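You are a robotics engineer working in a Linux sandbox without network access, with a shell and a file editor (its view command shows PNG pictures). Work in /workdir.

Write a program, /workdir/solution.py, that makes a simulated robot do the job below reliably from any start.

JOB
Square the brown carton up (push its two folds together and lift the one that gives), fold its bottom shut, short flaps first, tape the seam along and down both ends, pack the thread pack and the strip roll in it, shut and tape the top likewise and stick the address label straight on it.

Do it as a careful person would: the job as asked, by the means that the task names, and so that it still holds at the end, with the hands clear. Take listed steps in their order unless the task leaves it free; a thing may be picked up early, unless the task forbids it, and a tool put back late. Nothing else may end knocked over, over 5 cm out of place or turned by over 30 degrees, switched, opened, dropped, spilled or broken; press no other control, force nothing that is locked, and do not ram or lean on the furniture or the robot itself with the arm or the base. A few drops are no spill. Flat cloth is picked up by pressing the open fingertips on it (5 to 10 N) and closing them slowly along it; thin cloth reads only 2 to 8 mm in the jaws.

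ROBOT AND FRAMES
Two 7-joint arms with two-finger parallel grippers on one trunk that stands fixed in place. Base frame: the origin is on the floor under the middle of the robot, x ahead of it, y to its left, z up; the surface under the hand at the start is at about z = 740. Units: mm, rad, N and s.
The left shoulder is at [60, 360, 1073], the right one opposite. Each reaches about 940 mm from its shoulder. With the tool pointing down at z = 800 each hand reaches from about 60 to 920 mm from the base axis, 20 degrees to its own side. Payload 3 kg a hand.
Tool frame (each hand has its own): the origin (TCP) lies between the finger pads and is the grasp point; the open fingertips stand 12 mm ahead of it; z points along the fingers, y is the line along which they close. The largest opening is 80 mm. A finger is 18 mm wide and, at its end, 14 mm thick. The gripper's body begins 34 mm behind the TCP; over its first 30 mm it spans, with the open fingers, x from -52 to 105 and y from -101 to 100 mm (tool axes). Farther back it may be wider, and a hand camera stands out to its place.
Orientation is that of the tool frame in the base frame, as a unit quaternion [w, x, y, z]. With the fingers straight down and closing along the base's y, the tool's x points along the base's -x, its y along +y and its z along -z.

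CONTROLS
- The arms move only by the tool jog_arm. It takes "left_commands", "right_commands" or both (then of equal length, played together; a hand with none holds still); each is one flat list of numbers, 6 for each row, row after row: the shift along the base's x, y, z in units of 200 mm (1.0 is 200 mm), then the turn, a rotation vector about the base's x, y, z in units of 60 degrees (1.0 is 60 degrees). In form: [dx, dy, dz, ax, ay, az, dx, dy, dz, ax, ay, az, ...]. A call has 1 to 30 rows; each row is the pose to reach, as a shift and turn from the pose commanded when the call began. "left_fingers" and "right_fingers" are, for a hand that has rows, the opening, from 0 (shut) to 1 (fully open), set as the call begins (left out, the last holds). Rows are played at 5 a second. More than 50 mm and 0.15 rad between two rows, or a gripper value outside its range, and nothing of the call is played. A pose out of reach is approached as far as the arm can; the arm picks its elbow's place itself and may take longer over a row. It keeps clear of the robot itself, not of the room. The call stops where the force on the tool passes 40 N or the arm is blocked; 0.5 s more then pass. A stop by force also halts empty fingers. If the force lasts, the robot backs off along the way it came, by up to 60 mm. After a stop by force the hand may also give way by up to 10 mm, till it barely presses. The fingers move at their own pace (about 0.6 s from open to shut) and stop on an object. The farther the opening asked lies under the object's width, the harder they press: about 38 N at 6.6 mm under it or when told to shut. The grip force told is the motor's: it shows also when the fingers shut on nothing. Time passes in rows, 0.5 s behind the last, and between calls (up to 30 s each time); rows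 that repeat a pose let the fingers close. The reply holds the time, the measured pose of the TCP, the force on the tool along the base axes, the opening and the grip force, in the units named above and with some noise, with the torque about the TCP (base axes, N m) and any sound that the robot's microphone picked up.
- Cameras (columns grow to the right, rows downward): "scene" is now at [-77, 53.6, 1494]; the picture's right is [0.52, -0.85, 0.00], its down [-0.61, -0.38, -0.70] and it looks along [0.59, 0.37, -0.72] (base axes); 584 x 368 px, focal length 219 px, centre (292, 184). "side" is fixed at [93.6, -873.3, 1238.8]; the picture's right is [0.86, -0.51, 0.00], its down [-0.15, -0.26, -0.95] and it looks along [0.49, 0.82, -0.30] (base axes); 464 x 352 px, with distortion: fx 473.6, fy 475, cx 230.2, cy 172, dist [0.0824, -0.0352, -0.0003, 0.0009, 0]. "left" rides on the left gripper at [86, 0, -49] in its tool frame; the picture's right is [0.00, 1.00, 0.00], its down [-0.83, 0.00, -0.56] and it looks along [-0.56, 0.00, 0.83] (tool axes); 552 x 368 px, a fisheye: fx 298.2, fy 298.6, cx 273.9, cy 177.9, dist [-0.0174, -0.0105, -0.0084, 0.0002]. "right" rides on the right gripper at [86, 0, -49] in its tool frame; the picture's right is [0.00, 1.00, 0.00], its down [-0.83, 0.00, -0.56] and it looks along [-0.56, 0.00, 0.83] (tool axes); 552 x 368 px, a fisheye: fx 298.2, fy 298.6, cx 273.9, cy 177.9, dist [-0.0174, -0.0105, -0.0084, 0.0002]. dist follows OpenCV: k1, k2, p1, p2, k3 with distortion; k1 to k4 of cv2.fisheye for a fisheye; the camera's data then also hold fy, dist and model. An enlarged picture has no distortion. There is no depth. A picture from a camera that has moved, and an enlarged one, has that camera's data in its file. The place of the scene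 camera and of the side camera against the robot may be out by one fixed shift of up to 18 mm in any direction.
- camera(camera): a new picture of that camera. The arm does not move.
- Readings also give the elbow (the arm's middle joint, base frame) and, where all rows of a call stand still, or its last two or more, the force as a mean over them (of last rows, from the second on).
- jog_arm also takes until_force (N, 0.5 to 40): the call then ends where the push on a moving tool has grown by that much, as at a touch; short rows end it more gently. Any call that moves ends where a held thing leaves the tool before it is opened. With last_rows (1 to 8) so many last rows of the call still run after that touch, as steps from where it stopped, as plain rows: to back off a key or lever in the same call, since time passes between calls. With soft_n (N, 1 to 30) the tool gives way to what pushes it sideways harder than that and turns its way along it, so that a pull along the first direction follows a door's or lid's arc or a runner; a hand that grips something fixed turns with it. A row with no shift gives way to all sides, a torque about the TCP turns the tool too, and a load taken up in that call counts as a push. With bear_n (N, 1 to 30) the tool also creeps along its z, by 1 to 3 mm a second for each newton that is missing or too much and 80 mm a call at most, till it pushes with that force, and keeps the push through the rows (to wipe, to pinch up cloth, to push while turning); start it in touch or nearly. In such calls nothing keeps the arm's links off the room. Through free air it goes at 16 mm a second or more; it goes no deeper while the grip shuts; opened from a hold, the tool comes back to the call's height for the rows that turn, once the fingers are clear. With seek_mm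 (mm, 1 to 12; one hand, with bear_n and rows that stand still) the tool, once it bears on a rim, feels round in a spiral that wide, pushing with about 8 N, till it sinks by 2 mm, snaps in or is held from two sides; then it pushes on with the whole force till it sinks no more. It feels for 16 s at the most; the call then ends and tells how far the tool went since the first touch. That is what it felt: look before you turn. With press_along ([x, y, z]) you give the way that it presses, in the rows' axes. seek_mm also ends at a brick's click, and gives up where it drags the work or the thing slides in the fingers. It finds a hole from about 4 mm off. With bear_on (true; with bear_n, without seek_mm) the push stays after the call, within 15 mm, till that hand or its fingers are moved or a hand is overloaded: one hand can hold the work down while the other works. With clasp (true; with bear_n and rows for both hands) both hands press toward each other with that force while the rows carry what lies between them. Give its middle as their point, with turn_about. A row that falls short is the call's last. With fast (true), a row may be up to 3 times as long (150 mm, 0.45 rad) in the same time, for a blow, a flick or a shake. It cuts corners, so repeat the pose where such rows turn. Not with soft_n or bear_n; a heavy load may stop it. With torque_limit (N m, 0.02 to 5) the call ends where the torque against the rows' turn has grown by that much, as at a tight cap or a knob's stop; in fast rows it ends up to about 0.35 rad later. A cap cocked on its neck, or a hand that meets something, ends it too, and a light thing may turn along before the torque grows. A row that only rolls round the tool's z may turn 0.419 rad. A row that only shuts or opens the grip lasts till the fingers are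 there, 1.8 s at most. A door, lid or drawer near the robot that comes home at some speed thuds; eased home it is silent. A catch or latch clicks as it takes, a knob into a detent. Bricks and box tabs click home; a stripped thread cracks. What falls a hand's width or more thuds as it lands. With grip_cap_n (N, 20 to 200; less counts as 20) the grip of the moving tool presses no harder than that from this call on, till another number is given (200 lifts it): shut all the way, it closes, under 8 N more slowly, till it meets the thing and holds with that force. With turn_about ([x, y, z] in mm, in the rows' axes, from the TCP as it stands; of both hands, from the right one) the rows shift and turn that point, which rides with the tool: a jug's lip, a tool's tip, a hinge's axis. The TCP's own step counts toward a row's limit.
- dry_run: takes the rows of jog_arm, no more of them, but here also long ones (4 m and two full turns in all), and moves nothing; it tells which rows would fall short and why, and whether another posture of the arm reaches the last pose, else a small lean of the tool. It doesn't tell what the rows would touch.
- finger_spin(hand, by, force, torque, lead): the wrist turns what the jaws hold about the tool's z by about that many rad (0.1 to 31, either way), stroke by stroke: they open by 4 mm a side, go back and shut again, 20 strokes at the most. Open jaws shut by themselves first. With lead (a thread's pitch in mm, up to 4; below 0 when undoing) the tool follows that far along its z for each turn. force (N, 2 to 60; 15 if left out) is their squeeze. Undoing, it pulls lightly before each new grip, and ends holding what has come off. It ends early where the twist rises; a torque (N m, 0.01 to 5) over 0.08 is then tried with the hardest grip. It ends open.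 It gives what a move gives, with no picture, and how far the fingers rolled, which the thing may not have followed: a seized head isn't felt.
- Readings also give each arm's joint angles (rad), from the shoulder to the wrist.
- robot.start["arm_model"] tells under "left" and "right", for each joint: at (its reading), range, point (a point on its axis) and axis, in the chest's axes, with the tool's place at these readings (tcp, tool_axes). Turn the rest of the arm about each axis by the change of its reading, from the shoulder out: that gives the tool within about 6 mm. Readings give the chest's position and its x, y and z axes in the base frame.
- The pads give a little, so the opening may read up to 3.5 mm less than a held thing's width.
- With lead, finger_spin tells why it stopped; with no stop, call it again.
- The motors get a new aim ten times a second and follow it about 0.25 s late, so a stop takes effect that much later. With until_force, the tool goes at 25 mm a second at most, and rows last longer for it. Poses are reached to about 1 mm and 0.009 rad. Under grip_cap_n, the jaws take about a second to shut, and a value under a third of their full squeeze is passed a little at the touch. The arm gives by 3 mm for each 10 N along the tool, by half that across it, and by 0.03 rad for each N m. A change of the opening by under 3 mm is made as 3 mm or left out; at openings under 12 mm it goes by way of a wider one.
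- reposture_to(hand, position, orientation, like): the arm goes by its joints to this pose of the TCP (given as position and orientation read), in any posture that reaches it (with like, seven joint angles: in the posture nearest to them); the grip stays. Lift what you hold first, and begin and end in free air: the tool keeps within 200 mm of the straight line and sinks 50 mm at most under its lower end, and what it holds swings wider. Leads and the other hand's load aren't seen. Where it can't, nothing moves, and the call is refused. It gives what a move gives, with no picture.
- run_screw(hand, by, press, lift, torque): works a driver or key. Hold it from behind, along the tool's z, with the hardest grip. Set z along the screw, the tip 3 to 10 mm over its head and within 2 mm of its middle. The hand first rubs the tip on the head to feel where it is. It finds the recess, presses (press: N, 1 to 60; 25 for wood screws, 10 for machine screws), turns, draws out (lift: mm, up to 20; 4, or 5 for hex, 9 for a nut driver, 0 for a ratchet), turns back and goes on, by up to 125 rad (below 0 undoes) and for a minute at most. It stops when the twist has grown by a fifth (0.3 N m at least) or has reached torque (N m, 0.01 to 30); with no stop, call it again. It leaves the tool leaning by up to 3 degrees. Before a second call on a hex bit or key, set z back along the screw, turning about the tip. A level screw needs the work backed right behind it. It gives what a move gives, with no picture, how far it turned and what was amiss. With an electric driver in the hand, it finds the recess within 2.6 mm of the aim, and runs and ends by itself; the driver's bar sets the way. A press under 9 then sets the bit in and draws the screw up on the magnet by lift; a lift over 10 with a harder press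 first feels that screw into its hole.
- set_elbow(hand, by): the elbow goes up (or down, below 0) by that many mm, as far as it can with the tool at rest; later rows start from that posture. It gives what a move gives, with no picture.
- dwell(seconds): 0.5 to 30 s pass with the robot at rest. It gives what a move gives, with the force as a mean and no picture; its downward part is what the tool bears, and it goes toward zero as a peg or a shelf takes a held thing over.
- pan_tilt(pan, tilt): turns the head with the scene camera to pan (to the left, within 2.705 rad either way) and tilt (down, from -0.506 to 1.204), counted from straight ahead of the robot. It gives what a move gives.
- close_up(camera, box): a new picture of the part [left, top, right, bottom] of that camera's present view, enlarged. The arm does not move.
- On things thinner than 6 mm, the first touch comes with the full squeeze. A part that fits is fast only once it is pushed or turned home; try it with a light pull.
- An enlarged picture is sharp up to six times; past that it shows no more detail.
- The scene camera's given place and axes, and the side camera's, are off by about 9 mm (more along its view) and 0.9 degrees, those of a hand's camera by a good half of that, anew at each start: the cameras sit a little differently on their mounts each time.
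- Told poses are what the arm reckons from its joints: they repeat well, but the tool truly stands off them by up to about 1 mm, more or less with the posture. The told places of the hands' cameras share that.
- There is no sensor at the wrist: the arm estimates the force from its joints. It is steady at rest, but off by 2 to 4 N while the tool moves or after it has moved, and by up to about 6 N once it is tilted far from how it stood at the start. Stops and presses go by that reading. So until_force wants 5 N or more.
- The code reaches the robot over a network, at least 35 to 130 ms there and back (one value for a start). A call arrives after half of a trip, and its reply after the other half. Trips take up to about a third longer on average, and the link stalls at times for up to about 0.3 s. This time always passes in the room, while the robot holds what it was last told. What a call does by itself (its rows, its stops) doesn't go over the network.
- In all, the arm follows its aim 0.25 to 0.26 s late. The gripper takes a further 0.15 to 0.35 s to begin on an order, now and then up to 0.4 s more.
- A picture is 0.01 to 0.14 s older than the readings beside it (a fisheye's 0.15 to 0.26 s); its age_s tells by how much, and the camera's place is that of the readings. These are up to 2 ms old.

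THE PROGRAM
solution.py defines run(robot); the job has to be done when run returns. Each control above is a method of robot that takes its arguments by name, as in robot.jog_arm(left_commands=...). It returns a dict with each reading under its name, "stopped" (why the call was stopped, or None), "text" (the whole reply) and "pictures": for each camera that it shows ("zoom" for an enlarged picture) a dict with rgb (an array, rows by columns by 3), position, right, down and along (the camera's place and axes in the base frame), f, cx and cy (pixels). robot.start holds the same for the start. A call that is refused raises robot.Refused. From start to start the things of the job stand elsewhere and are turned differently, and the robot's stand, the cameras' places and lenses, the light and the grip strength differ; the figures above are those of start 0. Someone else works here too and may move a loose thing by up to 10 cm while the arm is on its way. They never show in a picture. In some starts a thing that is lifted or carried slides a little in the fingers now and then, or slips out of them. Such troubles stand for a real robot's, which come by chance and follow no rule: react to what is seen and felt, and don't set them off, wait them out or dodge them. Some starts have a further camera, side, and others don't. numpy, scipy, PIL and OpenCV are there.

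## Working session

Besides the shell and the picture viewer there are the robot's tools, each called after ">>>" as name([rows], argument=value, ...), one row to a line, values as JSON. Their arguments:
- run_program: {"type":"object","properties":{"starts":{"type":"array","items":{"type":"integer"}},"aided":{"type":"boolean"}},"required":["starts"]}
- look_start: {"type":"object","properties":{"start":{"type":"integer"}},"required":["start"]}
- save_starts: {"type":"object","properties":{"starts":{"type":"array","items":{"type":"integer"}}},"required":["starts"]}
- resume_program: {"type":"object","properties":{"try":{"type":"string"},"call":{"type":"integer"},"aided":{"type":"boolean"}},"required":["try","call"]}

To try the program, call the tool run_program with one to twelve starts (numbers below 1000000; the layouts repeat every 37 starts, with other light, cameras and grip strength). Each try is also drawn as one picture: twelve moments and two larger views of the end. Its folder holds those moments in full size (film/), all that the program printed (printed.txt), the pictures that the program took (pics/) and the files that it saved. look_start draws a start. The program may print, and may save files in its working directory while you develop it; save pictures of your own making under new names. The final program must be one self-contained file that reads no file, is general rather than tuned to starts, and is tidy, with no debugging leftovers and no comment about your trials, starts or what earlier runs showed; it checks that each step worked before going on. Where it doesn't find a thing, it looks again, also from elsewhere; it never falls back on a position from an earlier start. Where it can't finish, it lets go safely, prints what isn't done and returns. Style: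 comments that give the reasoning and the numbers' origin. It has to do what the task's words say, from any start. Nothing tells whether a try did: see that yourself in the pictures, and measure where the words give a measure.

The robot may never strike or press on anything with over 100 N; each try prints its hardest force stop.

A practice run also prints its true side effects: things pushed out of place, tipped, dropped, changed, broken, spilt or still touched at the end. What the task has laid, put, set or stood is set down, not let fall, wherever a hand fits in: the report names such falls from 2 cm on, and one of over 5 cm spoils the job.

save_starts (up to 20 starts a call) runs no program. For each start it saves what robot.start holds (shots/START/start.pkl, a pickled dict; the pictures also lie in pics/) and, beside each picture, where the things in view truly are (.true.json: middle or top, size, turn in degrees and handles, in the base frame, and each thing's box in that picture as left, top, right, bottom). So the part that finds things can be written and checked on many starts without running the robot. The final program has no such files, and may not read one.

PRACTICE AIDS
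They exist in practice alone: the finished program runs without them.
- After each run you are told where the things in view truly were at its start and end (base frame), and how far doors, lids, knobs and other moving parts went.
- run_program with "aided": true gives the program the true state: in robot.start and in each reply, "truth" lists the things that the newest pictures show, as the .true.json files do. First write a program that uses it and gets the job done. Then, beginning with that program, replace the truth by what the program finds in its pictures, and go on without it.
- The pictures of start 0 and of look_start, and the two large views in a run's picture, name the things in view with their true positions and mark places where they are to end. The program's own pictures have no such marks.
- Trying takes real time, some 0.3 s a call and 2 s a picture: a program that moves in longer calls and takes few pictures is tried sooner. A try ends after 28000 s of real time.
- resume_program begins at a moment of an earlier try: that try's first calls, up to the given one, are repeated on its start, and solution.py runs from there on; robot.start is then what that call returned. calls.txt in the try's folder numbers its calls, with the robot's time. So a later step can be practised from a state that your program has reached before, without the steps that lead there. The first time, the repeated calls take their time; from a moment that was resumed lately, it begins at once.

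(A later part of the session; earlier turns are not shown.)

```bash
cd /workdir && ls src dev && wc -l src/*.py && diff -r /tmp/src_bak_6 src
```

```text
dev:
__pycache__
cam.py
drops.py
ed.py
ex.py
exp_fallen.py
exp_goods.py
film.sh
fin.py
final_v0.py
final_v1.py
finoff.py
fitnull.py
hook.py
kin.py
last.sh
layouts.py
lg.py
lib0.py
loop_gun.py
m.png
m2.png
mk.py
mont.py
multi.py
off.py
opt.py
p.sh
q.sh
seat_t.py
sim.py
srch.py
steps.py
summ.py
t1.py
t2.py
t3.py
t4.py
t5.py
t6.py
vt.py

src:
a_geom.py
b_vision.py
c_things.py
d_arms.py
e_plan.py
f_job.py
   72 src/a_geom.py
  209 src/b_vision.py
   87 src/c_things.py
  268 src/d_arms.py
   41 src/e_plan.py
 1117 src/f_job.py
 1794 total
diff -r /tmp/src_bak_6/a_geom.py src/a_geom.py
24a25,28
> class BadGrip(Trouble):
>     """The tape gun has to be taken anew; no tape is on the carton yet."""
> 
> 
diff -r /tmp/src_bak_6/d_arms.py src/d_arms.py
226a227
> GUN_TAIL = 110              # so far can it slide along its handle and still be held
diff -r /tmp/src_bak_6/f_job.py src/f_job.py
763,764c763,764
<             swivel, sunk = self.seat()
<             if abs(swivel) < 3 + attempt and abs(sunk) < 6 + attempt:
---
>             swivel, sunk, slid = self.seat()
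>             if abs(swivel) < 3 + attempt and abs(sunk) < 6 + attempt and slid < 8 + attempt:
766c766
<             self.return_gun()
---
>             self.return_gun(slid)
801c801
<                     self.draw_gun(vec(*roll.mean(0)[:2], roll[:, 2].max()), place[2] + np.arange(-360, 181, 180) if side else ())
---
>                     self.draw_gun(vec(*roll.mean(0)[:2], roll[:, 2].max()), place[2] + vec(0, -180, 180) if side else ())
828a829,830
>         # Fingers that point outward reach 3 further for each degree.
>         lean = np.interp(np.hypot(x - 60, y - 360 * dict(SIDES)[hand]), (760, 850), (0, 35))
832c834
<         arms.go(hand, (vec(x, y, 930), None), fingers=opening, step=15)
---
>         arms.go(hand, (vec(x, y, 930), rot(Y, -lean) @ down(yaw)), fingers=opening, step=15)
834c836
<         if opening and not touched:
---
>         if opening and arms.aim[hand][0][2] < roll[2]:      # the hand's body may meet the gun's plate a little early
873,886c875,892
<         """By how much the gun has swivelled between the pads and slid towards the fingertips, from its
<         handle's edges in the hand's picture. The handle's corners are round, so it looks square."""
<         position, turn = self.arms.pose(RIGHT)
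<         handle = block((-11, 120), (-11.5, 11.5), (-11.5, 11.5))
< 
<         def shape(n):
<             return [position + (handle @ rot(Z, -n[2]) @ rot(Y, -n[0]) + (0, n[3], n[1])) @ turn.T]
< 
<         numbers, _ = fit([self.view(RIGHT)], handle_red, shape, np.zeros(4), (10, 10, 5, 5), (40, 24, 12, 6, 4, 4))
<         dbg(self, "seat", numbers, "%.2f" % _)
<         return numbers[:2]
< 
<     def return_gun(self):
<         x, y, _ = self.arms.aim[RIGHT][0] - self.bench
---
>         """By how much the gun has swivelled between the pads, sunk towards the fingertips and slid along its
>         handle. The handle's edges in the hand's picture tell the first two (its corners are round, so it
>         looks square), and the rim of the roll, which shows beside one finger, tells the third."""
>         view, (position, turn) = self.view(RIGHT), self.arms.pose(RIGHT)
>         handle, rim = block((-11, 120), (-11.5, 11.5), (-11.5, 11.5)), drum(-67, 25, 53, (24,))[3:6]
> 
>         def held(points, n):
>             return position + (points @ rot(Z, -n[2]) @ rot(Y, -n[0]) + (0, n[3], n[1])) @ turn.T
> 
>         numbers, share = fit([view], handle_red, lambda n: [held(handle, n)], np.zeros(4), (10, 10, 5, 5), (40, 24, 12, 6, 4, 4))
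>         slides = np.arange(0, 31, 2)
>         on_roll = sample(view.red - view.blue, view.pixels(held(rim - slides[:, None, None] * X, numbers))).min(1) > 0.4
>         dbg(self, "seat", numbers, "%.2f" % share, "slid", slides[on_roll].min(initial=GUN_TAIL))
>         return *numbers[:2], slides[on_roll & (share > 0.3)].min(initial=GUN_TAIL)
> 
>     def return_gun(self, slid=0):
>         """Lays the gun back in its place; it may hang lower than usual by `slid`."""
>         x, y, z = self.arms.aim[RIGHT][0] - self.bench
887a894,896
>         if slid and off_carton:
>             off_carton = [(vec(x, -250, z), None)]      # it hangs behind the carton
>         sinking = [(position + slid * Z, turn) for position, turn in GUN_RISING[::-1]]
889c898
<         if not (self.carry(RIGHT, *off_carton, GUN_READY, at=self.bench) and self.carry(RIGHT, *GUN_RISING[::-1], step=30)):
---
>         if not (self.carry(RIGHT, *off_carton, GUN_READY, at=self.bench) and self.carry(RIGHT, *sinking, step=30)):
899c908,911
<             kept = self.keeps(RIGHT, lambda: self.tape(top))
---
>             try:
>                 done = self.keeps(RIGHT, lambda: self.tape(top))
>             except BadGrip:
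>                 done = False
902,903c914,916
<             if kept:
<                 self.return_gun()
---
>             if RIGHT in self.held:
>                 self.return_gun(0 if done else GUN_TAIL)
>             if done:
911c924,931
<         """Looks from two opposite corners: the seam and both ends must be redder than the card beside them."""
---
>         """Looks from two opposite corners: the seam and both ends must be redder than the card beside them.
>         Tape adds 0.18; where it mirrors the light it adds less, but then it is lighter than the card."""
>         def shows(view, line):
>             reds, lights = (sample(image, view.pixels(placed(line + vec(0, -45, 45)[:, None, None] * Y, self.carton)))
>                             for image in (view.red, view.light))
>             dbg(self, "tape", (100 * (reds[0] - reds[1:].mean(0))).astype(int))
>             return reds[0] - reds[1:].mean(0) + 0.2 * (lights[0] - lights[1:].max(0)).clip(0) > 0.05
> 
913,920c933
<         shares = []
<         for hand, side in SIDES:
<             view = self.view(hand)
<             for line in (block(side * np.arange(0, 96, 5), (0,), (top,)),
<                          block((side * HALF_LONG,), (0,), top - np.arange(8, 41, 3))):
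<                 middle, *beside = (sample(view.red, view.pixels(placed(line + y * Y, self.carton))[None]) for y in (0, -45, 45))
<                 shares.append(np.mean(middle - np.mean(beside, axis=0) > 0.05))     # tape adds 0.18, or 0.1 seen aslant
<                 dbg(self, "tape", (100 * (middle - np.mean(beside, axis=0))).astype(int))
---
>         views = [self.view(hand) for hand in BOTH]
922c935,937
<         return min(shares) > 0.7
---
>         seam = np.any([shows(view, block(range(-95, 96, 5), (0,), (top,))) for view in views], axis=0)
>         ends = [shows(view, block((side * HALF_LONG,), (0,), top - np.arange(8, 41, 3))) for view, side in zip(views, (1, -1))]
>         return seam.mean() > 0.85 and min(map(np.mean, ends)) > 0.7
930c945
<         seated = arms.opening(RIGHT)
---
>         seated, seat = arms.opening(RIGHT), (0, 0)
960d974
<             seat = self.seat()
961a976,978
>             *seat, slid = self.seat()
>             if slid > 17:       # more than fetch_gun lets pass
>                 raise BadGrip("the tape gun has slid in the fingers")
972c989
<             raise Trouble("the tape doesn't stick to the carton's end")
---
>             raise BadGrip("the tape doesn't stick to the carton's end")
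```

```bash
cd /workdir && sed -n 735,1117p src/f_job.py
```

```text
    def hold_shut(self, top, x):
        """The left hand, open across the seam, presses both long flaps down with about 15 N."""
        self.arms.hover(LEFT, placed(vec(x, 0, top + 120), self.carton), self.carton[2])
        self.arms.go(LEFT, (vec(x, 0, top + 65), None), at=self.carton, fingers=70)
        self.arms.go(LEFT, (vec(x, 0, top + 17), None), at=self.carton, step=5)
        self.arms.go(LEFT, (vec(x, 0, top + 5), None), at=self.carton, step=1.5, hold=1)    # shut flaps are stiff
        dbg(self, "hold", self.arms.force(LEFT))

    def stand_off(self, top):
        self.arms.shift([LEFT], 27 * Z, step=6)
        self.arms.rise([LEFT], top + 100)
        self.arms.hover(LEFT, placed(vec(40, 230, top + 130), self.carton))

    def fetch_gun(self):
        """Takes the gun and turns it upright beside the carton. If it has slid in the fingers, they hold it
        less firmly, and if it has fallen, the arm may be twisted: then it is put back and taken anew."""
        arms = self.arms
        for attempt in range(TRIES):
            if GUN in self.fallen:
                self.take(GUN)
                self.put_back(RIGHT)
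                self.measure_struck()
                self.realign()
                self.rest()
            self.take(GUN)
            if not (self.carry(RIGHT, *gun_route(self.where[GUN], (*GUN_SPOT, -90)), *GUN_RISING, step=30)
                    and self.keeps(RIGHT, lambda: arms.swing(RIGHT, GUN_READY, TAPING, at=self.bench))):
                continue
            swivel, sunk, slid = self.seat()
            if abs(swivel) < 3 + attempt and abs(sunk) < 6 + attempt and slid < 8 + attempt:
                return
            self.return_gun(slid)
        raise Trouble("the tape gun keeps slipping")

    def measure_struck(self):
        """The carton's place after the gun may have hit it, its long flaps being taped or not."""
        try:
            self.measure_flaps(self.middle, 90, 55, hidden=True)
        except Trouble:
            self.measure_shut(self.middle)

    def realign(self):
        """Sets the carton back if it has been shoved off the work place."""
        if np.any(np.abs(self.carton - self.bench) > (30, 30, 10)):
            self.rest()
            self.tip(HALF_WIDE, self.middle + vec(0, 10, 1), (0, 26), 0, 50, FOLDING, by=0)
            self.measure_struck()

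    def right_gun(self):
        """A gun that has slipped out may lie cramped, stand on an edge or lie plate up: gets it back
        onto its plate, in the open."""
        arms = self.arms
        self.measure_struck()
        self.fallen.update(GOODS)       # it may have knocked them over
        by_carton = CELLS[..., 1] > min(placed(CARTON_PLAN, self.carton)[:, 1].min(), self.bench[1] - HALF_WIDE) - 15
        self.where[FALLEN_GUN] = self.where[GUN]
        for _ in range(TRIES):
            self.rest([LEFT])
            place = self.where[GUN] = self.find(FALLEN_GUN)
            lie = self.lie[FALLEN_GUN]
            grip, roll = vec(-lie.back, 0, lie.grip), placed(lie.solids[1], place)
            side = (lie is ON_ROLLER) - (lie in ON_ROLL)        # where the hand leans out to topple it
            hand = [part + grip for part in (*hand_solids(50)[1], block((-45, 45), (0, 215 * side), (0,)))]
            cramped = by_carton | BY_LEAFLET & (np.linalg.norm(roll.mean(0)[:2] - IN_THE_OPEN) > 100)
            try:
                if lie is not ON_HEAD and (footprint([*lie.solids, *hand], [place]) & cramped).any():
                    self.draw_gun(vec(*roll.mean(0)[:2], roll[:, 2].max()), place[2] + vec(0, -180, 180) if side else ())
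                elif lie is ON_PLATE:
                    self.fallen.remove(GUN)
                    return
                else:
                    arms.hover(RIGHT, placed(vec(-lie.back, 0, max(lie.grip + 100, 960)), place), place[2])
                    arms.grip(RIGHT, 50)
                    if not arms.go(RIGHT, (grip, None), at=place, step=8, until_force=10):
                        self.topple_gun(place, side) if side else self.flip_gun(place)
            except Trouble:     # it has rocked or jammed under the hand: look again
                if self.held.pop(RIGHT, None):
                    arms.go(RIGHT, (vec(*arms.aim[RIGHT][0][:2], 790), None), step=4, until_force=8)
                    arms.grip(RIGHT, 70)
        raise Trouble("the tape gun doesn't get back onto its plate")

    def draw_gun(self, roll, yaws):
        """Draws the gun by its roll between carton and leaflet into the open; from beyond the right hand's reach,
        the left one draws it half way. A roll on edge is gripped, at one of the `yaws`; else the shut fingers
        press on it with 8 N, off its middle if the carton leaves no room there."""
        arms, room = self.arms, distance(footprint([CARTON_PLAN], [self.carton]))
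        stops = [roll[:2], np.minimum(roll[:2], (670, 0)), np.minimum(roll[:2], (670, -200)), IN_THE_OPEN]
        hand, stops = (LEFT, stops[:2]) if roll[1] > 30 and np.hypot(roll[0] - 60, roll[1] + 360) > 770 else (RIGHT, stops)
        ways = [(yaw, 0, 80) for yaw in yaws] + [(0, 0, 0)] + [
            (yaw, off * way, 0) for off in (20, 35) for yaw, way in ((90, -Y), (180, X), (-180, X))]
        route, opening = max((([vec(*stop, yaw) + aside for stop in stops], opening)
                              for yaw, aside, opening in ways if WRIST[hand][0] < yaw < WRIST[hand][1]),
                             key=lambda way: min(room[footprint(hand_solids(0)[1], along(way[0]))].min(), 12))
        x, y, yaw = route[0]
        # Fingers that point outward reach 3 further for each degree.
        lean = np.interp(np.hypot(x - 60, y - 360 * dict(SIDES)[hand]), (760, 850), (0, 35))
        if hand == LEFT:
            self.rest([RIGHT])
        arms.hover(hand, vec(x, y, 1020), yaw)
        arms.go(hand, (vec(x, y, 930), rot(Y, -lean) @ down(yaw)), fingers=opening, step=15)
        touched = arms.go(hand, (vec(x, y, roll[2] - (20 if opening else 0)), None), step=4, until_force=8)
        if opening and arms.aim[hand][0][2] < roll[2]:      # the hand's body may meet the gun's plate a little early
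            arms.grip(hand, 0, grip_cap_n=20)
            arms.shift([hand], 3 * Z, step=1.5)
        elif touched and arms.aim[hand][0][2] < roll[2] + 27:
            arms.shift([hand], -2.5 * Z, step=0.5, hold=1)     # slowly: the gun is rigid
        else:
            return
        arms.go(hand, *((vec(x, y, arms.aim[hand][0][2]), None) for x, y, _ in route), step=10)
        arms.grip(hand, opening)
        self.where[FALLEN_GUN][:2] += stops[-1] - roll[:2]

    def topple_gun(self, place, side):
        """Twists it 15 degrees past its tipping point, so high that the hand's body clears the table."""
        arms, turn = self.arms, rot(Y, 6) @ rot(X, -40 * side) @ down()
        arms.grip(RIGHT, 0, grip_cap_n=200)
        self.held[RIGHT] = FALLEN_GUN
        if self.carry(RIGHT, (vec(-45, 20 * side, 790), turn), at=place, turn=4):
            del self.held[RIGHT]
            arms.grip(RIGHT, 70)
            arms.go(RIGHT, (vec(-45, 20 * side, 790) - 80 * turn[:, 2], None), at=place, step=10)

    def flip_gun(self, place):
        """Lifted by its tail in a light grip, the gun swivels till it hangs 20 off the vertical. Then its
        head is set down the other way round, and the tail is lowered."""
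        arms, (x, y), length = self.arms, GUN_SPOT, 275       # from that grip to the gun's far end
        arms.grip(RIGHT, 0, grip_cap_n=20)
        self.held[RIGHT] = FALLEN_GUN
        arc = [placed(vec(190 - length * cos(a), 0, 765 + length * sin(a)), place) for a in range(10, 71, 10)]
        up = [(p, None) for p in (*arc, vec(arc[-1][0], min(arc[-1][1], -200), 1040), vec(x, y, 1060))
              if p[2] > self.lie[FALLEN_GUN].grip]
        over = [(vec(x, y + 110 - length * cos(a), 772 + (length - 10) * sin(a)), rot(X, min(1.15 * a, 70)) @ down(-90))
                for a in range(70, -1, -10)]
        if (self.carry(RIGHT, *up, step=15) and self.carry_over(RIGHT, vec(x, y, 1060), -90)
                and self.carry(RIGHT, *over, step=15, turn=4)):
            del self.held[RIGHT]
            arms.grip(RIGHT, 40)
            self.where[FALLEN_GUN] = vec(x, y - 65, 90)

    def seat(self):
        """By how much the gun has swivelled between the pads, sunk towards the fingertips and slid along its
        handle. The handle's edges in the hand's picture tell the first two (its corners are round, so it
        looks square), and the rim of the roll, which shows beside one finger, tells the third."""
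        view, (position, turn) = self.view(RIGHT), self.arms.pose(RIGHT)
        handle, rim = block((-11, 120), (-11.5, 11.5), (-11.5, 11.5)), drum(-67, 25, 53, (24,))[3:6]

        def held(points, n):
            return position + (points @ rot(Z, -n[2]) @ rot(Y, -n[0]) + (0, n[3], n[1])) @ turn.T

        numbers, share = fit([view], handle_red, lambda n: [held(handle, n)], np.zeros(4), (10, 10, 5, 5), (40, 24, 12, 6, 4, 4))
        slides = np.arange(0, 31, 2)
        on_roll = sample(view.red - view.blue, view.pixels(held(rim - slides[:, None, None] * X, numbers))).min(1) > 0.4
        dbg(self, "seat", numbers, "%.2f" % share, "slid", slides[on_roll].min(initial=GUN_TAIL))
        return *numbers[:2], slides[on_roll & (share > 0.3)].min(initial=GUN_TAIL)

    def return_gun(self, slid=0):
        """Lays the gun back in its place; it may hang lower than usual by `slid`."""
        x, y, z = self.arms.aim[RIGHT][0] - self.bench
        off_carton = [(vec(x, y, 1100), None), gun_pose(vec(0, -60, 990), 12)] if y > -200 else []
        if slid and off_carton:
            off_carton = [(vec(x, -250, z), None)]      # it hangs behind the carton
        sinking = [(position + slid * Z, turn) for position, turn in GUN_RISING[::-1]]
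        self.where[GUN] = vec(*GUN_SPOT, -90)
        if not (self.carry(RIGHT, *off_carton, GUN_READY, at=self.bench) and self.carry(RIGHT, *sinking, step=30)):
            self.take(GUN)
        self.put_back(RIGHT)
        self.rest([RIGHT])

    def seal(self, middle):
        self.middle, top = middle, middle + LONG_HINGE + 1.75
        for _ in range(TRIES):
            self.rest()
            self.fetch_gun()
            try:
                done = self.keeps(RIGHT, lambda: self.tape(top))
            except BadGrip:
                done = False
            self.stand_off(top)
            self.rest([LEFT])
            if RIGHT in self.held:
                self.return_gun(0 if done else GUN_TAIL)
            if done:
                self.measure_shut(middle)
                self.realign()
                if self.taped(top):
                    return
        raise Trouble("the tape doesn't hold the flaps")

    def taped(self, top):
        """Looks from two opposite corners: the seam and both ends must be redder than the card beside them.
        Tape adds 0.18; where it mirrors the light it adds less, but then it is lighter than the card."""
        def shows(view, line):
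            reds, lights = (sample(image, view.pixels(placed(line + vec(0, -45, 45)[:, None, None] * Y, self.carton)))
                            for image in (view.red, view.light))
            dbg(self, "tape", (100 * (reds[0] - reds[1:].mean(0))).astype(int))
            return reds[0] - reds[1:].mean(0) + 0.2 * (lights[0] - lights[1:].max(0)).clip(0) > 0.05

        self.arms.move(pair((vec(0, 150, top + 140), down(-90))), at=self.carton - (0, 0, 58))
        views = [self.view(hand) for hand in BOTH]
        self.arms.move(pair((vec(0, 150, top + 200), down(-90))), at=(*self.carton[:2], 0))
        seam = np.any([shows(view, block(range(-95, 96, 5), (0,), (top,))) for view in views], axis=0)
        ends = [shows(view, block((side * HALF_LONG,), (0,), top - np.arange(8, 41, 3))) for view, side in zip(views, (1, -1))]
        return seam.mean() > 0.85 and min(map(np.mean, ends)) > 0.7

    def tape(self, top):
        """Runs the gun's roller up the far end, along the seam towards the robot and down the near end.
        Each point is (x, height over the top, lean of the gun[, side that is pressed, force])."""
        arms = self.arms
        shift, length = 4.0, ROLLER[0]       # learnt by touch: the ends' offset along x, the roller's reach
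        far, on_top, near, end = X, Z, -X, HALF_LONG + 8.5      # the roller is soft: 8.5 from the wall
        seated, seat = arms.opening(RIGHT), (0, 0)
        deep = 42       # with the tape's loose end, a good half of the wall, as on the leaflet

        def roll(*points, step=5, turn=3):
            """Gives how far (x, z) the roller stays from the last point: 0 if it presses as asked."""
            arms.go(RIGHT, *(gun_pose(vec(x + shift, 0, top + up), lean, length, seat, *push) for x, up, lean, *push in points),
                    at=self.carton, step=step, turn=turn, hold=1)
            (x, up, _, *push), (position, axes) = points[-1], arms.pose(RIGHT)
            lever = axes @ roller_in_hand(length, seat)
            # A weak grip is levered open: the handle then turns in it by the extra opening over the fingers' 18.
            give = max(arms.opening(RIGHT) - seated - 0.2, 0) / 18 * np.sign(np.cross(lever, sum(push, np.zeros(3)))[1])
            roller = position + rot(Y, np.degrees(give)) @ lever - placed(vec(x + shift, 0, top + up), self.carton)
            dbg(self, "roll", points[-1][:3], roller, "shift %.1f L %.1f" % (shift, length), arms.force(RIGHT), arms.now["right_torque"][1], arms.opening(RIGHT), arms.heard.count("rip"))
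            if np.linalg.norm(arms.force(RIGHT)) > 18:
                raise Trouble("the tape gun is caught on the carton")
            return (rot(Z, -self.carton[2]) @ roller)[[0, 2]]

        def lean_on(point):
            nonlocal shift
            for _ in range(7):
                miss = roll(point, step=3)[0]
                shift += miss
                if abs(miss) < 1:
                    return
            raise Trouble("the roller doesn't find the carton's end")

        self.hold_shut(top, -67)
        # The push on a wall slowly levers a weak grip open, so more is asked towards the end of each wall.
        creep = np.clip(2 * (29 - arms.now["right_grip_force"]), 2, 16)
        for attempt in range(3):
            roll((end + 21, 60, -15), step=40, turn=8)
            *seat, slid = self.seat()
            if slid > 17:       # more than fetch_gun lets pass
                raise BadGrip("the tape gun has slid in the fingers")
            roll((end + 15, -deep, -15), (end + 7, -deep, -20), step=10, turn=4)
            lean_on((end, -deep, -22, (6 + attempt) * far))
            arms.heard = ""
            roll((end, -3 + 0.2 * creep, -22, (6 + attempt + creep) * far), step=7)
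            roll((end, -3, -22, 3 * far), step=8)
            if "rip" in arms.heard:
                break
            roll((end + 15, -3, -15), (end + 21, 60, -15), step=10)
            shift += 2
        else:
            raise BadGrip("the tape doesn't stick to the carton's end")
        # Round the edge without a push, and down well past the flaps' ends, which would catch the roller.
        roll((end + 2, 10, -22), (end - 2, 19, -20), (92, 18, -15), step=3)
        if abs(roll((89, 12, -15, 7 * on_top), (75, 12, -15, 7 * on_top), step=3)[0]) > 6:
            raise Trouble("the roller is caught at the carton's edge")
        arms.heard = ""
        self.stand_off(top)
        for x, lean, force in ((55, 5, 10), (10, 12, 10), (-40, 12, 10), (-70, 25, 9), (-90, 42, 6)):
            miss = roll((x, 12, lean, force * on_top), step=6)[1]
            if lean < 20:
                length += 0.6 * miss
                shift -= 0.6 * miss * sin(22)
        if "rip" not in arms.heard:
            raise Trouble("no tape comes off the roll")
        # Pressing on the near end would slide the carton away, so the left hand holds it again.
        self.hold_shut(top, 78)
        roll((-101, 12, 45, 6 * on_top), step=3)
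        # Till it bears on the wall, the roller is up to 8 higher than asked, and it mustn't land on the edge.
        roll((-116, 12, 52), (-124, 4, 60), (-122, -13, 62), step=3)
        shift -= 2
        lean_on((-end, -13, 62, 6 * near))
        roll((-end, -deep, 50, (5.5 + 0.75 * creep) * near), step=7)
        arms.heard = ""
        for lean in (46, 42, 38, 34, 30):       # tilting brings the blade onto the tape
            roll((-end, -deep, lean, (2 + 0.75 * creep) * near))
            if "snap" in arms.heard:
                break
        else:
            raise Trouble("the tape doesn't tear off")
        roll((-end - 25, -deep, lean))

    # ------------------------------------------------------------ the label

    def peel(self):
        """The left hand takes the label by its free end and draws it up off the feeder. Gives the hand's
        turn in the label's axes."""
        arms, end = self.arms, vec(-48, 0, 815)     # 9 in from that end
        for attempt in range(5):
            place = self.find(LABEL)
            turn = peeling(np.clip(22 - place[2], 20, 45))      # keeps the arm's posture, and its elbow off the wall
            arms.swing(LEFT, (end + (-70, 0, 170), turn), PEELING, at=place)
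            arms.go(LEFT, (end + (-70, 0, 110), turn), at=place, fingers=36, step=20)
            if not self.still_at(LABEL, place, 7 + attempt):
                continue
            arms.go(LEFT, (end + (-50, 0, 3), turn), at=place, step=20)
            arms.go(LEFT, (end + 3 * Z, turn), (end + 22 * Z, turn), at=place, step=6, hold=1)
            arms.grip(LEFT, 0, grip_cap_n=200)
            arms.go(LEFT, *((end + (-back, 0, up), turn) for back, up in ((10, 40), (25, 70), (40, 110), (60, 200))),
                    at=place, step=10)
            if self.paper_share(placed(block(range(-20, 51, 10), range(-30, 31, 10), (815,)), place)) < 0.6:
                return turn
        raise Trouble("the label doesn't come off its feeder")

    def paper_share(self, points):
        view = self.view(LEFT)
        likeness = sample(view.likeness(paper), view.pixels(points)[None])
        share = np.sum(likeness > 0) / max(np.count_nonzero(likeness), 1)
        dbg(self, "paper", share)
        return share

    def label(self):
        """The left hand lays the label down, far end first; the right hand presses that end on and then
        dabs all over it. It goes lengthwise beside the seam, as on the leaflet."""
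        arms, middle = self.arms, vec(-18, 30, ON_BOTTOM + LONG_HINGE + 1.75)    # leaves the hand's body off the carton
        self.rest()
        turn = self.peel()

        def over(x, y, z, turn=None):
            return middle + (x, y, z), turn

        arms.go(LEFT, over(-18, 100, 150, turn), over(-18, 0, 110), at=self.carton, hold=2)
        # The label hangs from the fingers; they go back as they sink, so that it lies down flat.
        arms.go(LEFT, over(-19, 0, 85), over(-30, 0, 68), over(-39, 0, 48), over(-46, 0, 27), at=self.carton, step=5, hold=1)
        if self.paper_share(placed(middle + block(range(20, 51, 10), range(-30, 31, 10), (0,)), self.carton)) < 0.5:
            raise Trouble("the label didn't come along")
        arms.go(RIGHT, over(97, -180, 130, down(90)), over(42, 0, 60, down(180)), over(42, 0, 25), at=self.carton, fingers=0)
        arms.go(RIGHT, over(42, 0, 8), at=self.carton, step=3, hold=2)      # 4 into the top, about 12 N
        arms.go(LEFT, over(-45, 0, 29), at=self.carton, fingers=14, hold=3)
        arms.go(LEFT, over(-58, 0, 32), over(-83, 0, 40), at=self.carton, step=3)
        arms.go(RIGHT, over(42, 0, 28), over(110, -110, 60), at=self.carton, step=20)        # lets the left hand rise
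        arms.go(LEFT, over(-65, 0, 90), at=self.carton)
        arms.hover(LEFT, vec(400, 360, 1080))
        for x, y in ((17, 0), (-13, 0), (-43, 0), (-43, 22), (0, 22), (43, 22), (43, -22), (0, -22), (-43, -22)):
            arms.go(RIGHT, over(x, y, 28), over(x, y, 17), at=self.carton, step=15)
            arms.go(RIGHT, over(x, y, 8), at=self.carton, step=3, hold=2)
            arms.shift([RIGHT], 20 * Z, step=10)
        arms.go(RIGHT, over(57, -140, 150, down(90)), at=self.carton)
        self.rest([RIGHT])
        if not self.labelled(middle):
            raise Trouble("the label isn't straight on the carton")
        self.rest()

    def labelled(self, middle):
        self.arms.hover(LEFT, placed(middle + (-50, 0, 170), self.carton))
        self.arms.grip(LEFT, 80)
        aim = vec(*placed(middle, self.carton)[:2], self.carton[2])
        place, share = fit([self.view(LEFT)], paper, rigid([LABEL.solids[0] + (middle[2] - LABEL.top) * Z]), aim, (10, 10, 5))
        dbg(self, "label", place - aim, share)
        return share > 0.5 and abs(place[2] - aim[2]) < 5

    # ------------------------------------------------------------ giving up

    def let_go(self):
        """Puts back what the hands hold and takes them clear, each as far as it can be done."""
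        for hand, side in SIDES:
            try:
                if hand not in self.held:
                    self.arms.grip(hand, max(self.arms.opening(hand), 30))
                    self.arms.shift([hand], vec(0, 15 * side, 30), step=5)
                elif hand == RIGHT:
                    self.return_gun()
                else:
                    self.put_back(hand)
                self.rest([hand])
            except (Trouble, self.arms.robot.Refused) as trouble:
                print(f"The {hand} hand can't get clear: {trouble}")


def run(robot):
    job = Job(robot)
    steps = job.steps()
    for number, (_, step) in enumerate(steps):
        try:
            step()
        except (Trouble, robot.Refused) as trouble:
            print(f"Stopped: {trouble}. Not done: {'; '.join(what for what, _ in steps[number:])}.")
            job.let_go()
            return
    print("The carton is packed, taped and labelled.")
```

```bash
cd /workdir && cat src/d_arms.py && cat dev/mk.py && cat dev/multi.py
```

```text
# ---------------------------------------------------------------- moving

def mirrored(pose):
    """The right hand's twin of a pose of the left hand."""
    flip = np.diag([1.0, -1.0, 1.0])
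    return flip @ pose[0], flip @ pose[1] @ flip


def pair(pose):
    return {LEFT: pose, RIGHT: mirrored(pose)}


class Arms:
    """The robot's controls in terms of poses: (position, rotation matrix), either of which may be None
    to keep it. With `at`, poses are given in the axes of a thing that stands at that place."""

    def __init__(self, robot):
        self.robot, self.now, self.heard = robot, dict(robot.start), ""
        self.aim = {hand: self.pose(hand) for hand, _ in SIDES}

    def call(self, name, **arguments):
        reply = getattr(self.robot, name)(**arguments)
        self.now.update(reply)
        self.heard += "".join(line for line in reply["text"].splitlines() if line.startswith("heard"))
        return reply

    def pose(self, hand):
        w, x, y, z = self.now[hand + "_orientation"]
        return vec(*self.now[hand + "_position"]), Rotation.from_quat([x, y, z, w]).as_matrix()

    def opening(self, hand):
        return self.now[hand + "_opening"]

    def force(self, hand):
        return vec(*self.now[hand + "_force"])

    @staticmethod
    def absolute(pose, at, last):
        return (last[0] if pose[0] is None else placed(pose[0], at),
                last[1] if pose[1] is None else rot(Z, at[2]) @ pose[1])

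    def move(self, *waypoints, at=(0, 0, 0), step=40, turn=8, hold=0, fingers=None, **options):
        """Moves straight through the waypoints ({hand: pose}) by at most `step` and `turn` a row, and
        waits `hold` rows. True if a touch that was asked for ended it."""
        hands = [hand for hand, _ in SIDES if any(hand in w for w in waypoints)]
        rows = [{hand: self.aim[hand] for hand in hands}]
        for waypoint in waypoints:
            ways = {}
            for hand, (p, r) in rows[-1].items():
                to_p, to_r = self.absolute(waypoint.get(hand, (None, None)), at, (p, r))
                ways[hand] = p, r, to_p - p, Rotation.from_matrix(to_r @ r.T).as_rotvec()
            count = max(1, int(np.ceil(max(max(np.linalg.norm(shift) / step, np.degrees(np.linalg.norm(spin)) / turn)
                                           for _, _, shift, spin in ways.values()) - 1e-6)))
            rows += [{hand: (p + shift * k, Rotation.from_rotvec(spin * k).as_matrix() @ r)
                      for hand, (p, r, shift, spin) in ways.items()} for k in np.arange(1, count + 1) / count]
        rows = rows[1:] + rows[-1:] * hold
        if fingers is not None:
            options.update({hand + "_fingers": min(fingers / 80, 1) for hand in hands})
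        for part in np.array_split(np.array(rows), np.ceil(len(rows) / 30)):
            for hand in hands:
                p0, r0 = self.aim[hand]
                options[hand + "_commands"] = [float(v) for p, r in (row[hand] for row in part) for v in (
                    *(p - p0) / 200, *Rotation.from_matrix(r @ r0.T).as_rotvec() / (np.pi / 3))]
            reply = self.call("jog_arm", **options)
            self.aim.update(part[-1])
            if reply["stopped"]:
                self.aim = {hand: self.pose(hand) for hand, _ in SIDES}
                if "as much as was asked" in reply["stopped"]:
                    return True
                raise Trouble(reply["stopped"])
            for hand in hands:
                if "out of reach" in reply["text"] and np.linalg.norm(self.pose(hand)[0] - self.aim[hand][0]) > 5:
                    self.aim[hand] = self.pose(hand)
                    raise Trouble(f"the {hand} hand doesn't reach its pose")
        return False

    def go(self, hand, *poses, **options):
        return self.move(*({hand: pose} for pose in poses), **options)

    def shift(self, hands, by, **options):
        return self.move({hand: (self.aim[hand][0] + by, None) for hand in hands}, **options)

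    def rise(self, hands, height):
        ways = {hand: (vec(*self.aim[hand][0][:2], height), None) for hand in hands if self.aim[hand][0][2] < height - 1}
        if ways:
            self.move(ways)

    def grip(self, hand, opening, **options):
        self.go(hand, (None, None), fingers=opening, hold=4, **options)
        return self.opening(hand)

    def tuck(self):
        """Raises the left elbow, which brings it in, away from the wall."""
        if self.now["left_elbow"][1] > 320:
            self.call("set_elbow", hand=LEFT, by=150)

    def solve(self, hand, pose, like):
        """The joint angles for this pose that Newton's method reaches from those in `like`."""
        model, angles = self.now["arm_model"][hand], vec(*like)
        for _ in range(25):
            turn, origin, points, axes = np.eye(3), vec(*self.now["chest position"]), [], []
            for point, axis, change in zip(model["point"], model["axis"], angles - model["at"]):
                points.append(turn @ point + origin)
                axes.append(turn @ axis)
                spin = rot(axis, np.degrees(change))
                origin, turn = origin + turn @ (point - spin @ point), turn @ spin
            tcp = turn @ model["tcp"] + origin
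            miss = np.r_[(pose[0] - tcp) / 1000, Rotation.from_matrix(pose[1] @ model["tool_axes"] @ turn.T).as_rotvec()]
            slopes = np.hstack([np.cross(axes, tcp - points) / 1000, axes]).T
            step = slopes.T @ np.linalg.solve(slopes @ slopes.T + 1e-4 * np.eye(6), miss)
            angles = np.clip(angles + step / max(1, np.abs(step).max() / 0.4), *np.transpose(model["range"]))
        return angles.tolist()

    def swing(self, hand, pose, like, at=(0, 0, 0)):
        """Goes by the joints. The posture is given exactly, which leaves the arm no choice of elbow."""
        position, turn = pose = self.absolute(pose, at, self.aim[hand])
        x, y, z, w = Rotation.from_matrix(turn).as_quat().tolist()
        reply = self.call("reposture_to", hand=hand, position=position.tolist(), orientation=[w, x, y, z],
                          like=self.solve(hand, pose, like))
        self.aim[hand] = pose
        if reply["stopped"]:
            self.aim = {hand: self.pose(hand) for hand, _ in SIDES}
            raise Trouble(reply["stopped"])

    def hover(self, hand, position, yaw=0):
        """Swings to there with the fingers down, or as far that way as the arm reaches at that height.
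        Straight moves that turn the hand, or that raise the upper arm through the vertical, carry the elbow
        outward, and the wall is near. So the shoulder stays square, or turns inward where the upper arm
        leans ahead (from 560 out at z = 1040, nearer when lower)."""
        side, height = dict(SIDES)[hand], position[2]
        across, ahead = 360 - side * position[1], position[0] - 60
        inward = np.arctan2(across, ahead)
        out = min(np.hypot(across, ahead), np.interp(height, (900, 1110), (800, 735)))
        position = vec(60 + out * np.cos(inward), side * (360 - out * np.sin(inward)), height)
        shoulder = max(inward + 0.2, 0) * (out > 560 + 0.7 * (height - 1040))
        try:
            self.swing(hand, (position, down(yaw)), [shoulder, 0, inward - shoulder, 2.2, 0, 1, inward + side * np.radians(yaw)])
        except self.robot.Refused:      # a swing needs more room beside the other arm than a straight move
            self.go(hand, (position, down(yaw)))


# Postures (the same numbers serve either arm). All keep the elbow in, as there is a wall on the left.
PUSHING = [0.1, -0.12, -0.1, 2.71, 0.6, 0.65, -2.1]
CLASPING = [0.18, 0.3, 0.01, 2.6, 1.97, 1.18, -0.59]
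TIPPING = [0.14, 0.44, -0.03, 2.5, 2.0, 1.5, -1.4]
FOLDING = [0.1, 0.4, 0.0, 2.4, 1.6, 1.3, 0.3]
TAPING = [0.45, 1.0, -0.4, 1.3, 2.0, 1.57, 1.4]
PEELING = [-0.06, 0.64, 0.33, 1.9, -2.04, 0.69, 0.45]


# ---------------------------------------------------------------- poses of the hands at the carton
# A fingertip ends 12 beyond the TCP and is 18 wide, hence the 12s and 9s.

def from_hinge(across, height):
    """A point of the carton's cross-section while it is pushed open, from the left hinge of its bottom wall."""
    return vec(0, 100 - across, TABLE + 3.5 + height)


def pusher(angle, press, lift, lean):
    """The left hand against the foot of the left wall, leaning away so that the wall misses its body."""
    finger, side = vec(sin(lean), -cos(lean)), vec(cos(lean), sin(lean))
    height = -2.5 + 12 * cos(lean) + 9 * sin(lean)
    tip, body = vec(0, height) + 9 * side + 12 * finger, vec(0, height) + 50 * side - 45 * finger
    by_tip = -tip[0] - 3.5 * sin(angle) - np.tan(np.radians(lean)) * min(tip[1], 0)
    by_body = (vec(-sin(angle), cos(angle)) @ body - 3.5) / sin(angle)
    return from_hinge(min(by_tip, by_body) + press, height + lift), rot(X, -lean) @ down(-90)


def lifter(angle, press, lift=0):
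    """The right hand with the edge of its fingertips in the groove of the right fold, which rises as the
    carton opens. Flat, it must push on the upper layer alone: a push on the lower one holds the carton shut."""
    lean = np.interp(angle, (10, 50), (25, 0))
    edge = vec(200, lift + np.interp(angle, (10, 30), (1.3, 0))) + (140 - press) * vec(cos(angle), sin(angle))
    tcp = edge + 12 * vec(sin(lean), cos(lean)) + 9 * vec(cos(lean), -sin(lean))
    return from_hinge(*tcp), rot(X, lean) @ down(90)


def bender(angle, press, gap):
    """The right hand astride that fold, 50 open: one fingertip on the top wall, one at the side wall."""
    square, lean = min(angle, 90), np.interp(angle, (100, 125), (15, 0))
    height = 140 * sin(square) + 3.5 + gap - 50 * sin(15)
    fold = vec(200 + 140 * cos(square) + 3.5 * sin(square), 140 * sin(square) - 3.5 * cos(square))
    across = max(fold[0] - (fold[1] - height) * np.tan(np.radians(15)), 200 + (3.5 + height * cos(square)) / sin(square))
    upper = (vec(across - press, height) + 50 * vec(-cos(15), sin(15))
             + 140 * vec(cos(angle) - cos(square), sin(angle) - sin(square)))
    tcp = upper - 25 * vec(-cos(lean), sin(lean)) + 12 * vec(sin(lean), cos(lean))
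    return from_hinge(*tcp), rot(X, lean) @ down()


def slanted(out, height, slant):
    """Both hands from the sides, fingertips at this place, `slant` off the vertical, cameras on top."""
    turn = rot(X, -slant) @ down(90)
    return pair((vec(0, out, height) - 12 * turn[:, 2], turn))


def at_long_flaps(middle, out, up, slant):
    return slanted(71.75 + out, middle + LONG_HINGE + up, slant)


def spreading(angle):
    """Fingertips (out, up from the hinge), slanted by 45, that bend a long flap outward by this angle:
    first the finger's side leads the flap's edge, then its tip takes over, 50 from the hinge."""
    along, normal = vec(sin(angle), cos(angle)), vec(-cos(angle), sin(angle))
    if angle < 45:
        return (FLAP * along + 1.75 * normal - np.interp(angle, (0, 45), (13, 20)) * vec(sin(45), cos(45))
                - 9 * vec(cos(45), -sin(45)))
    return 50 * along + (1.75 + 9 * cos(angle - 45)) * normal


def folding(angle, reach=50):
    """Fingertips, slanted by 70, that hold a long flap at this angle from outside."""
    along, normal = vec(-sin(angle), cos(angle)), vec(cos(angle), sin(angle))
    if angle < -70:
        return FLAP * along + 1.75 * normal - (FLAP - reach) * vec(sin(70), cos(70)) + 9 * vec(cos(70), -sin(70))
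    return reach * along + (1.75 + 9 * abs(cos(angle + 70))) * normal


def peeling(skew):
    """Fingers that dip by 38 towards the label's end, `skew` off its length, closing on its faces."""
    ahead, up = rot(Y, 38) @ X, rot(Y, 38) @ Z
    finger = rot(up, skew) @ ahead
    return np.column_stack([np.cross(up, finger), up, finger])


GUN_GRIP = 6                # the gun is gripped as near its heavy head as the roll leaves room for a finger
GUN_TAIL = 110              # so far can it slide along its handle and still be held
ROLLER = (172.0, 37.5)      # its roller from that grip: along the handle, and across it
GUN_SPOT = (500, -250)      # right of the work place, with room for the gun to turn all round
GUN_TILT = 35               # held level, its weight would swivel it between the pads of a weak grip


def gun_tilted(place, tilt=GUN_TILT, lift=30):
    """The hand's pose that raises the gun's tail, its head being `lift` over the table. The wrist can't
    tilt a gun whose head points left or back, so that one is held level."""
    tilt *= np.interp(place[2], (45, 90), (1, 0))
    return placed(vec(130 * (1 - cos(tilt)), 0, 770 + lift + 170 * sin(tilt)), place), down(place[2]) @ rot(Y, tilt)


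def gun_lifting(place):
    """The table bears the head till the gun is tilted. The arm reaches that pose only up to x = 690."""
    near = vec(min(place[0], 650), *place[1:])
    return [*(gun_tilted(place + k * (near - place), k * GUN_TILT, 3) for k in np.linspace(0, 1, 5)), gun_tilted(near)]


def gun_route(start, end):
    """Poses that bring the lifted gun from before one place to before another. It is heavy enough to knock
    things over if it falls, so its head stays low, and it turns only at its spot."""
    turning = [(*GUN_SPOT, yaw) for yaw in np.linspace(start[2], end[2], 7)]
    return [gun_tilted(place) for place in ((GUN_SPOT[0], *start[1:]), *turning, (GUN_SPOT[0], *end[1:]))]


GUN_RISING = [gun_tilted((*GUN_SPOT, -90), tilt) for tilt in np.linspace(GUN_TILT, 90, 5)]      # till it hangs


def roller_in_hand(length, seat):
    return rot(Y, seat[0]) @ -vec(length, ROLLER[1], 0) + seat[1] * Z


def gun_pose(roller, lean, length=ROLLER[0], seat=(0, 0), force=np.zeros(3)):
    """The right hand's pose that puts the gun's roller there, level, the handle leaning towards the robot by
    `lean`. Arm and grip give by 0.3 mm/N and 0.04 rad/N m, so the pose lies deeper by what `force` takes."""
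    handle = vec(sin(lean), 0, -cos(lean))
    turn = np.column_stack([-handle, np.cross(-Y, handle), Y]) @ rot(Y, -seat[0])
    lever = turn @ roller_in_hand(length, seat)
    return (roller - lever - 0.3 * force,
            Rotation.from_rotvec(-0.04 * np.cross(lever, force) / 1000).as_matrix() @ turn)

# usage: mk.py [final] | mk.py until [run step]
import sys,glob,pickle,os
src=''.join(open(f).read() for f in sorted(glob.glob('/workdir/src/*.py')))
if sys.argv[1]=='final':
    src=''.join(l for l in src.splitlines(True) if 'dbg(' not in l)
else:
    res=None
    if len(sys.argv)>2:
        res=glob.glob('/workdir/runs/%s*/state_%s.pkl'%(sys.argv[2],sys.argv[3]))[0]; print(res,'call',pickle.load(open(res,'rb'))[3])
    src+='\nRESUME=%r; UNTIL=%s; LETGO=%s; QUIET=True; OFFSET=%s\n'%(res,sys.argv[1],bool(os.environ.get("LETGO")),os.environ.get("OFF",0))+open('/workdir/dev/hook.py').read()
open('/workdir/solution.py','w').write(src); compile(src,'solution.py','exec')
# multi.py STEP run:call ... < body(exp) : one solution.py for several resumes (picked by the clock)
import sys,glob,os,json
os.system('python3 /workdir/dev/mk.py 12')
s=open('/workdir/solution.py').read(); cases={}
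for a in sys.argv[2:]:
    r,c=a.split(':'); d=glob.glob('/workdir/runs/'+r)[0]
    clock=[l for l in map(json.loads,open(d+'/log.jsonl')) if l['n']<=int(c) and 'clock' in l['r']][-1]
    cases[clock['r']['clock']]=(d+'/state_%s.pkl'%sys.argv[1],int(c))
s=s.replace("    job = Job(robot); first = 0\n","    global RESUME, CALL\n    RESUME, CALL = CASES[min(CASES, key=lambda c: abs(c - robot.start['clock']))]\n    job = Job(robot); first = 0\n")
s=s.replace("    for i, (what, step) in enumerate(job.steps()):\n        if i < first","""    A = pickle.load(open(RESUME.rsplit('/', 1)[0] + '/aims.pkl', 'rb')); job.arms.aim = A[max(n for n in A if n <= CALL)]; DEV['n'] = CALL
    try: exp(job, job.arms); print('EXP OK')
    except (Trouble, robot.Refused) as e:
        import traceback; traceback.print_exc(limit=-4, file=sys.stdout); print('FAILED', e, '@', DEV['n'])
    return print(' ' * 3000, 'END')
    for i, (what, step) in enumerate(job.steps()):\n        if i < first""")
s+='\nCASES=%r\n'%cases+open('/workdir/dev/drops.py').read()+sys.stdin.read()
open('/workdir/solution.py','w').write(s); compile(s,'s','exec')
```

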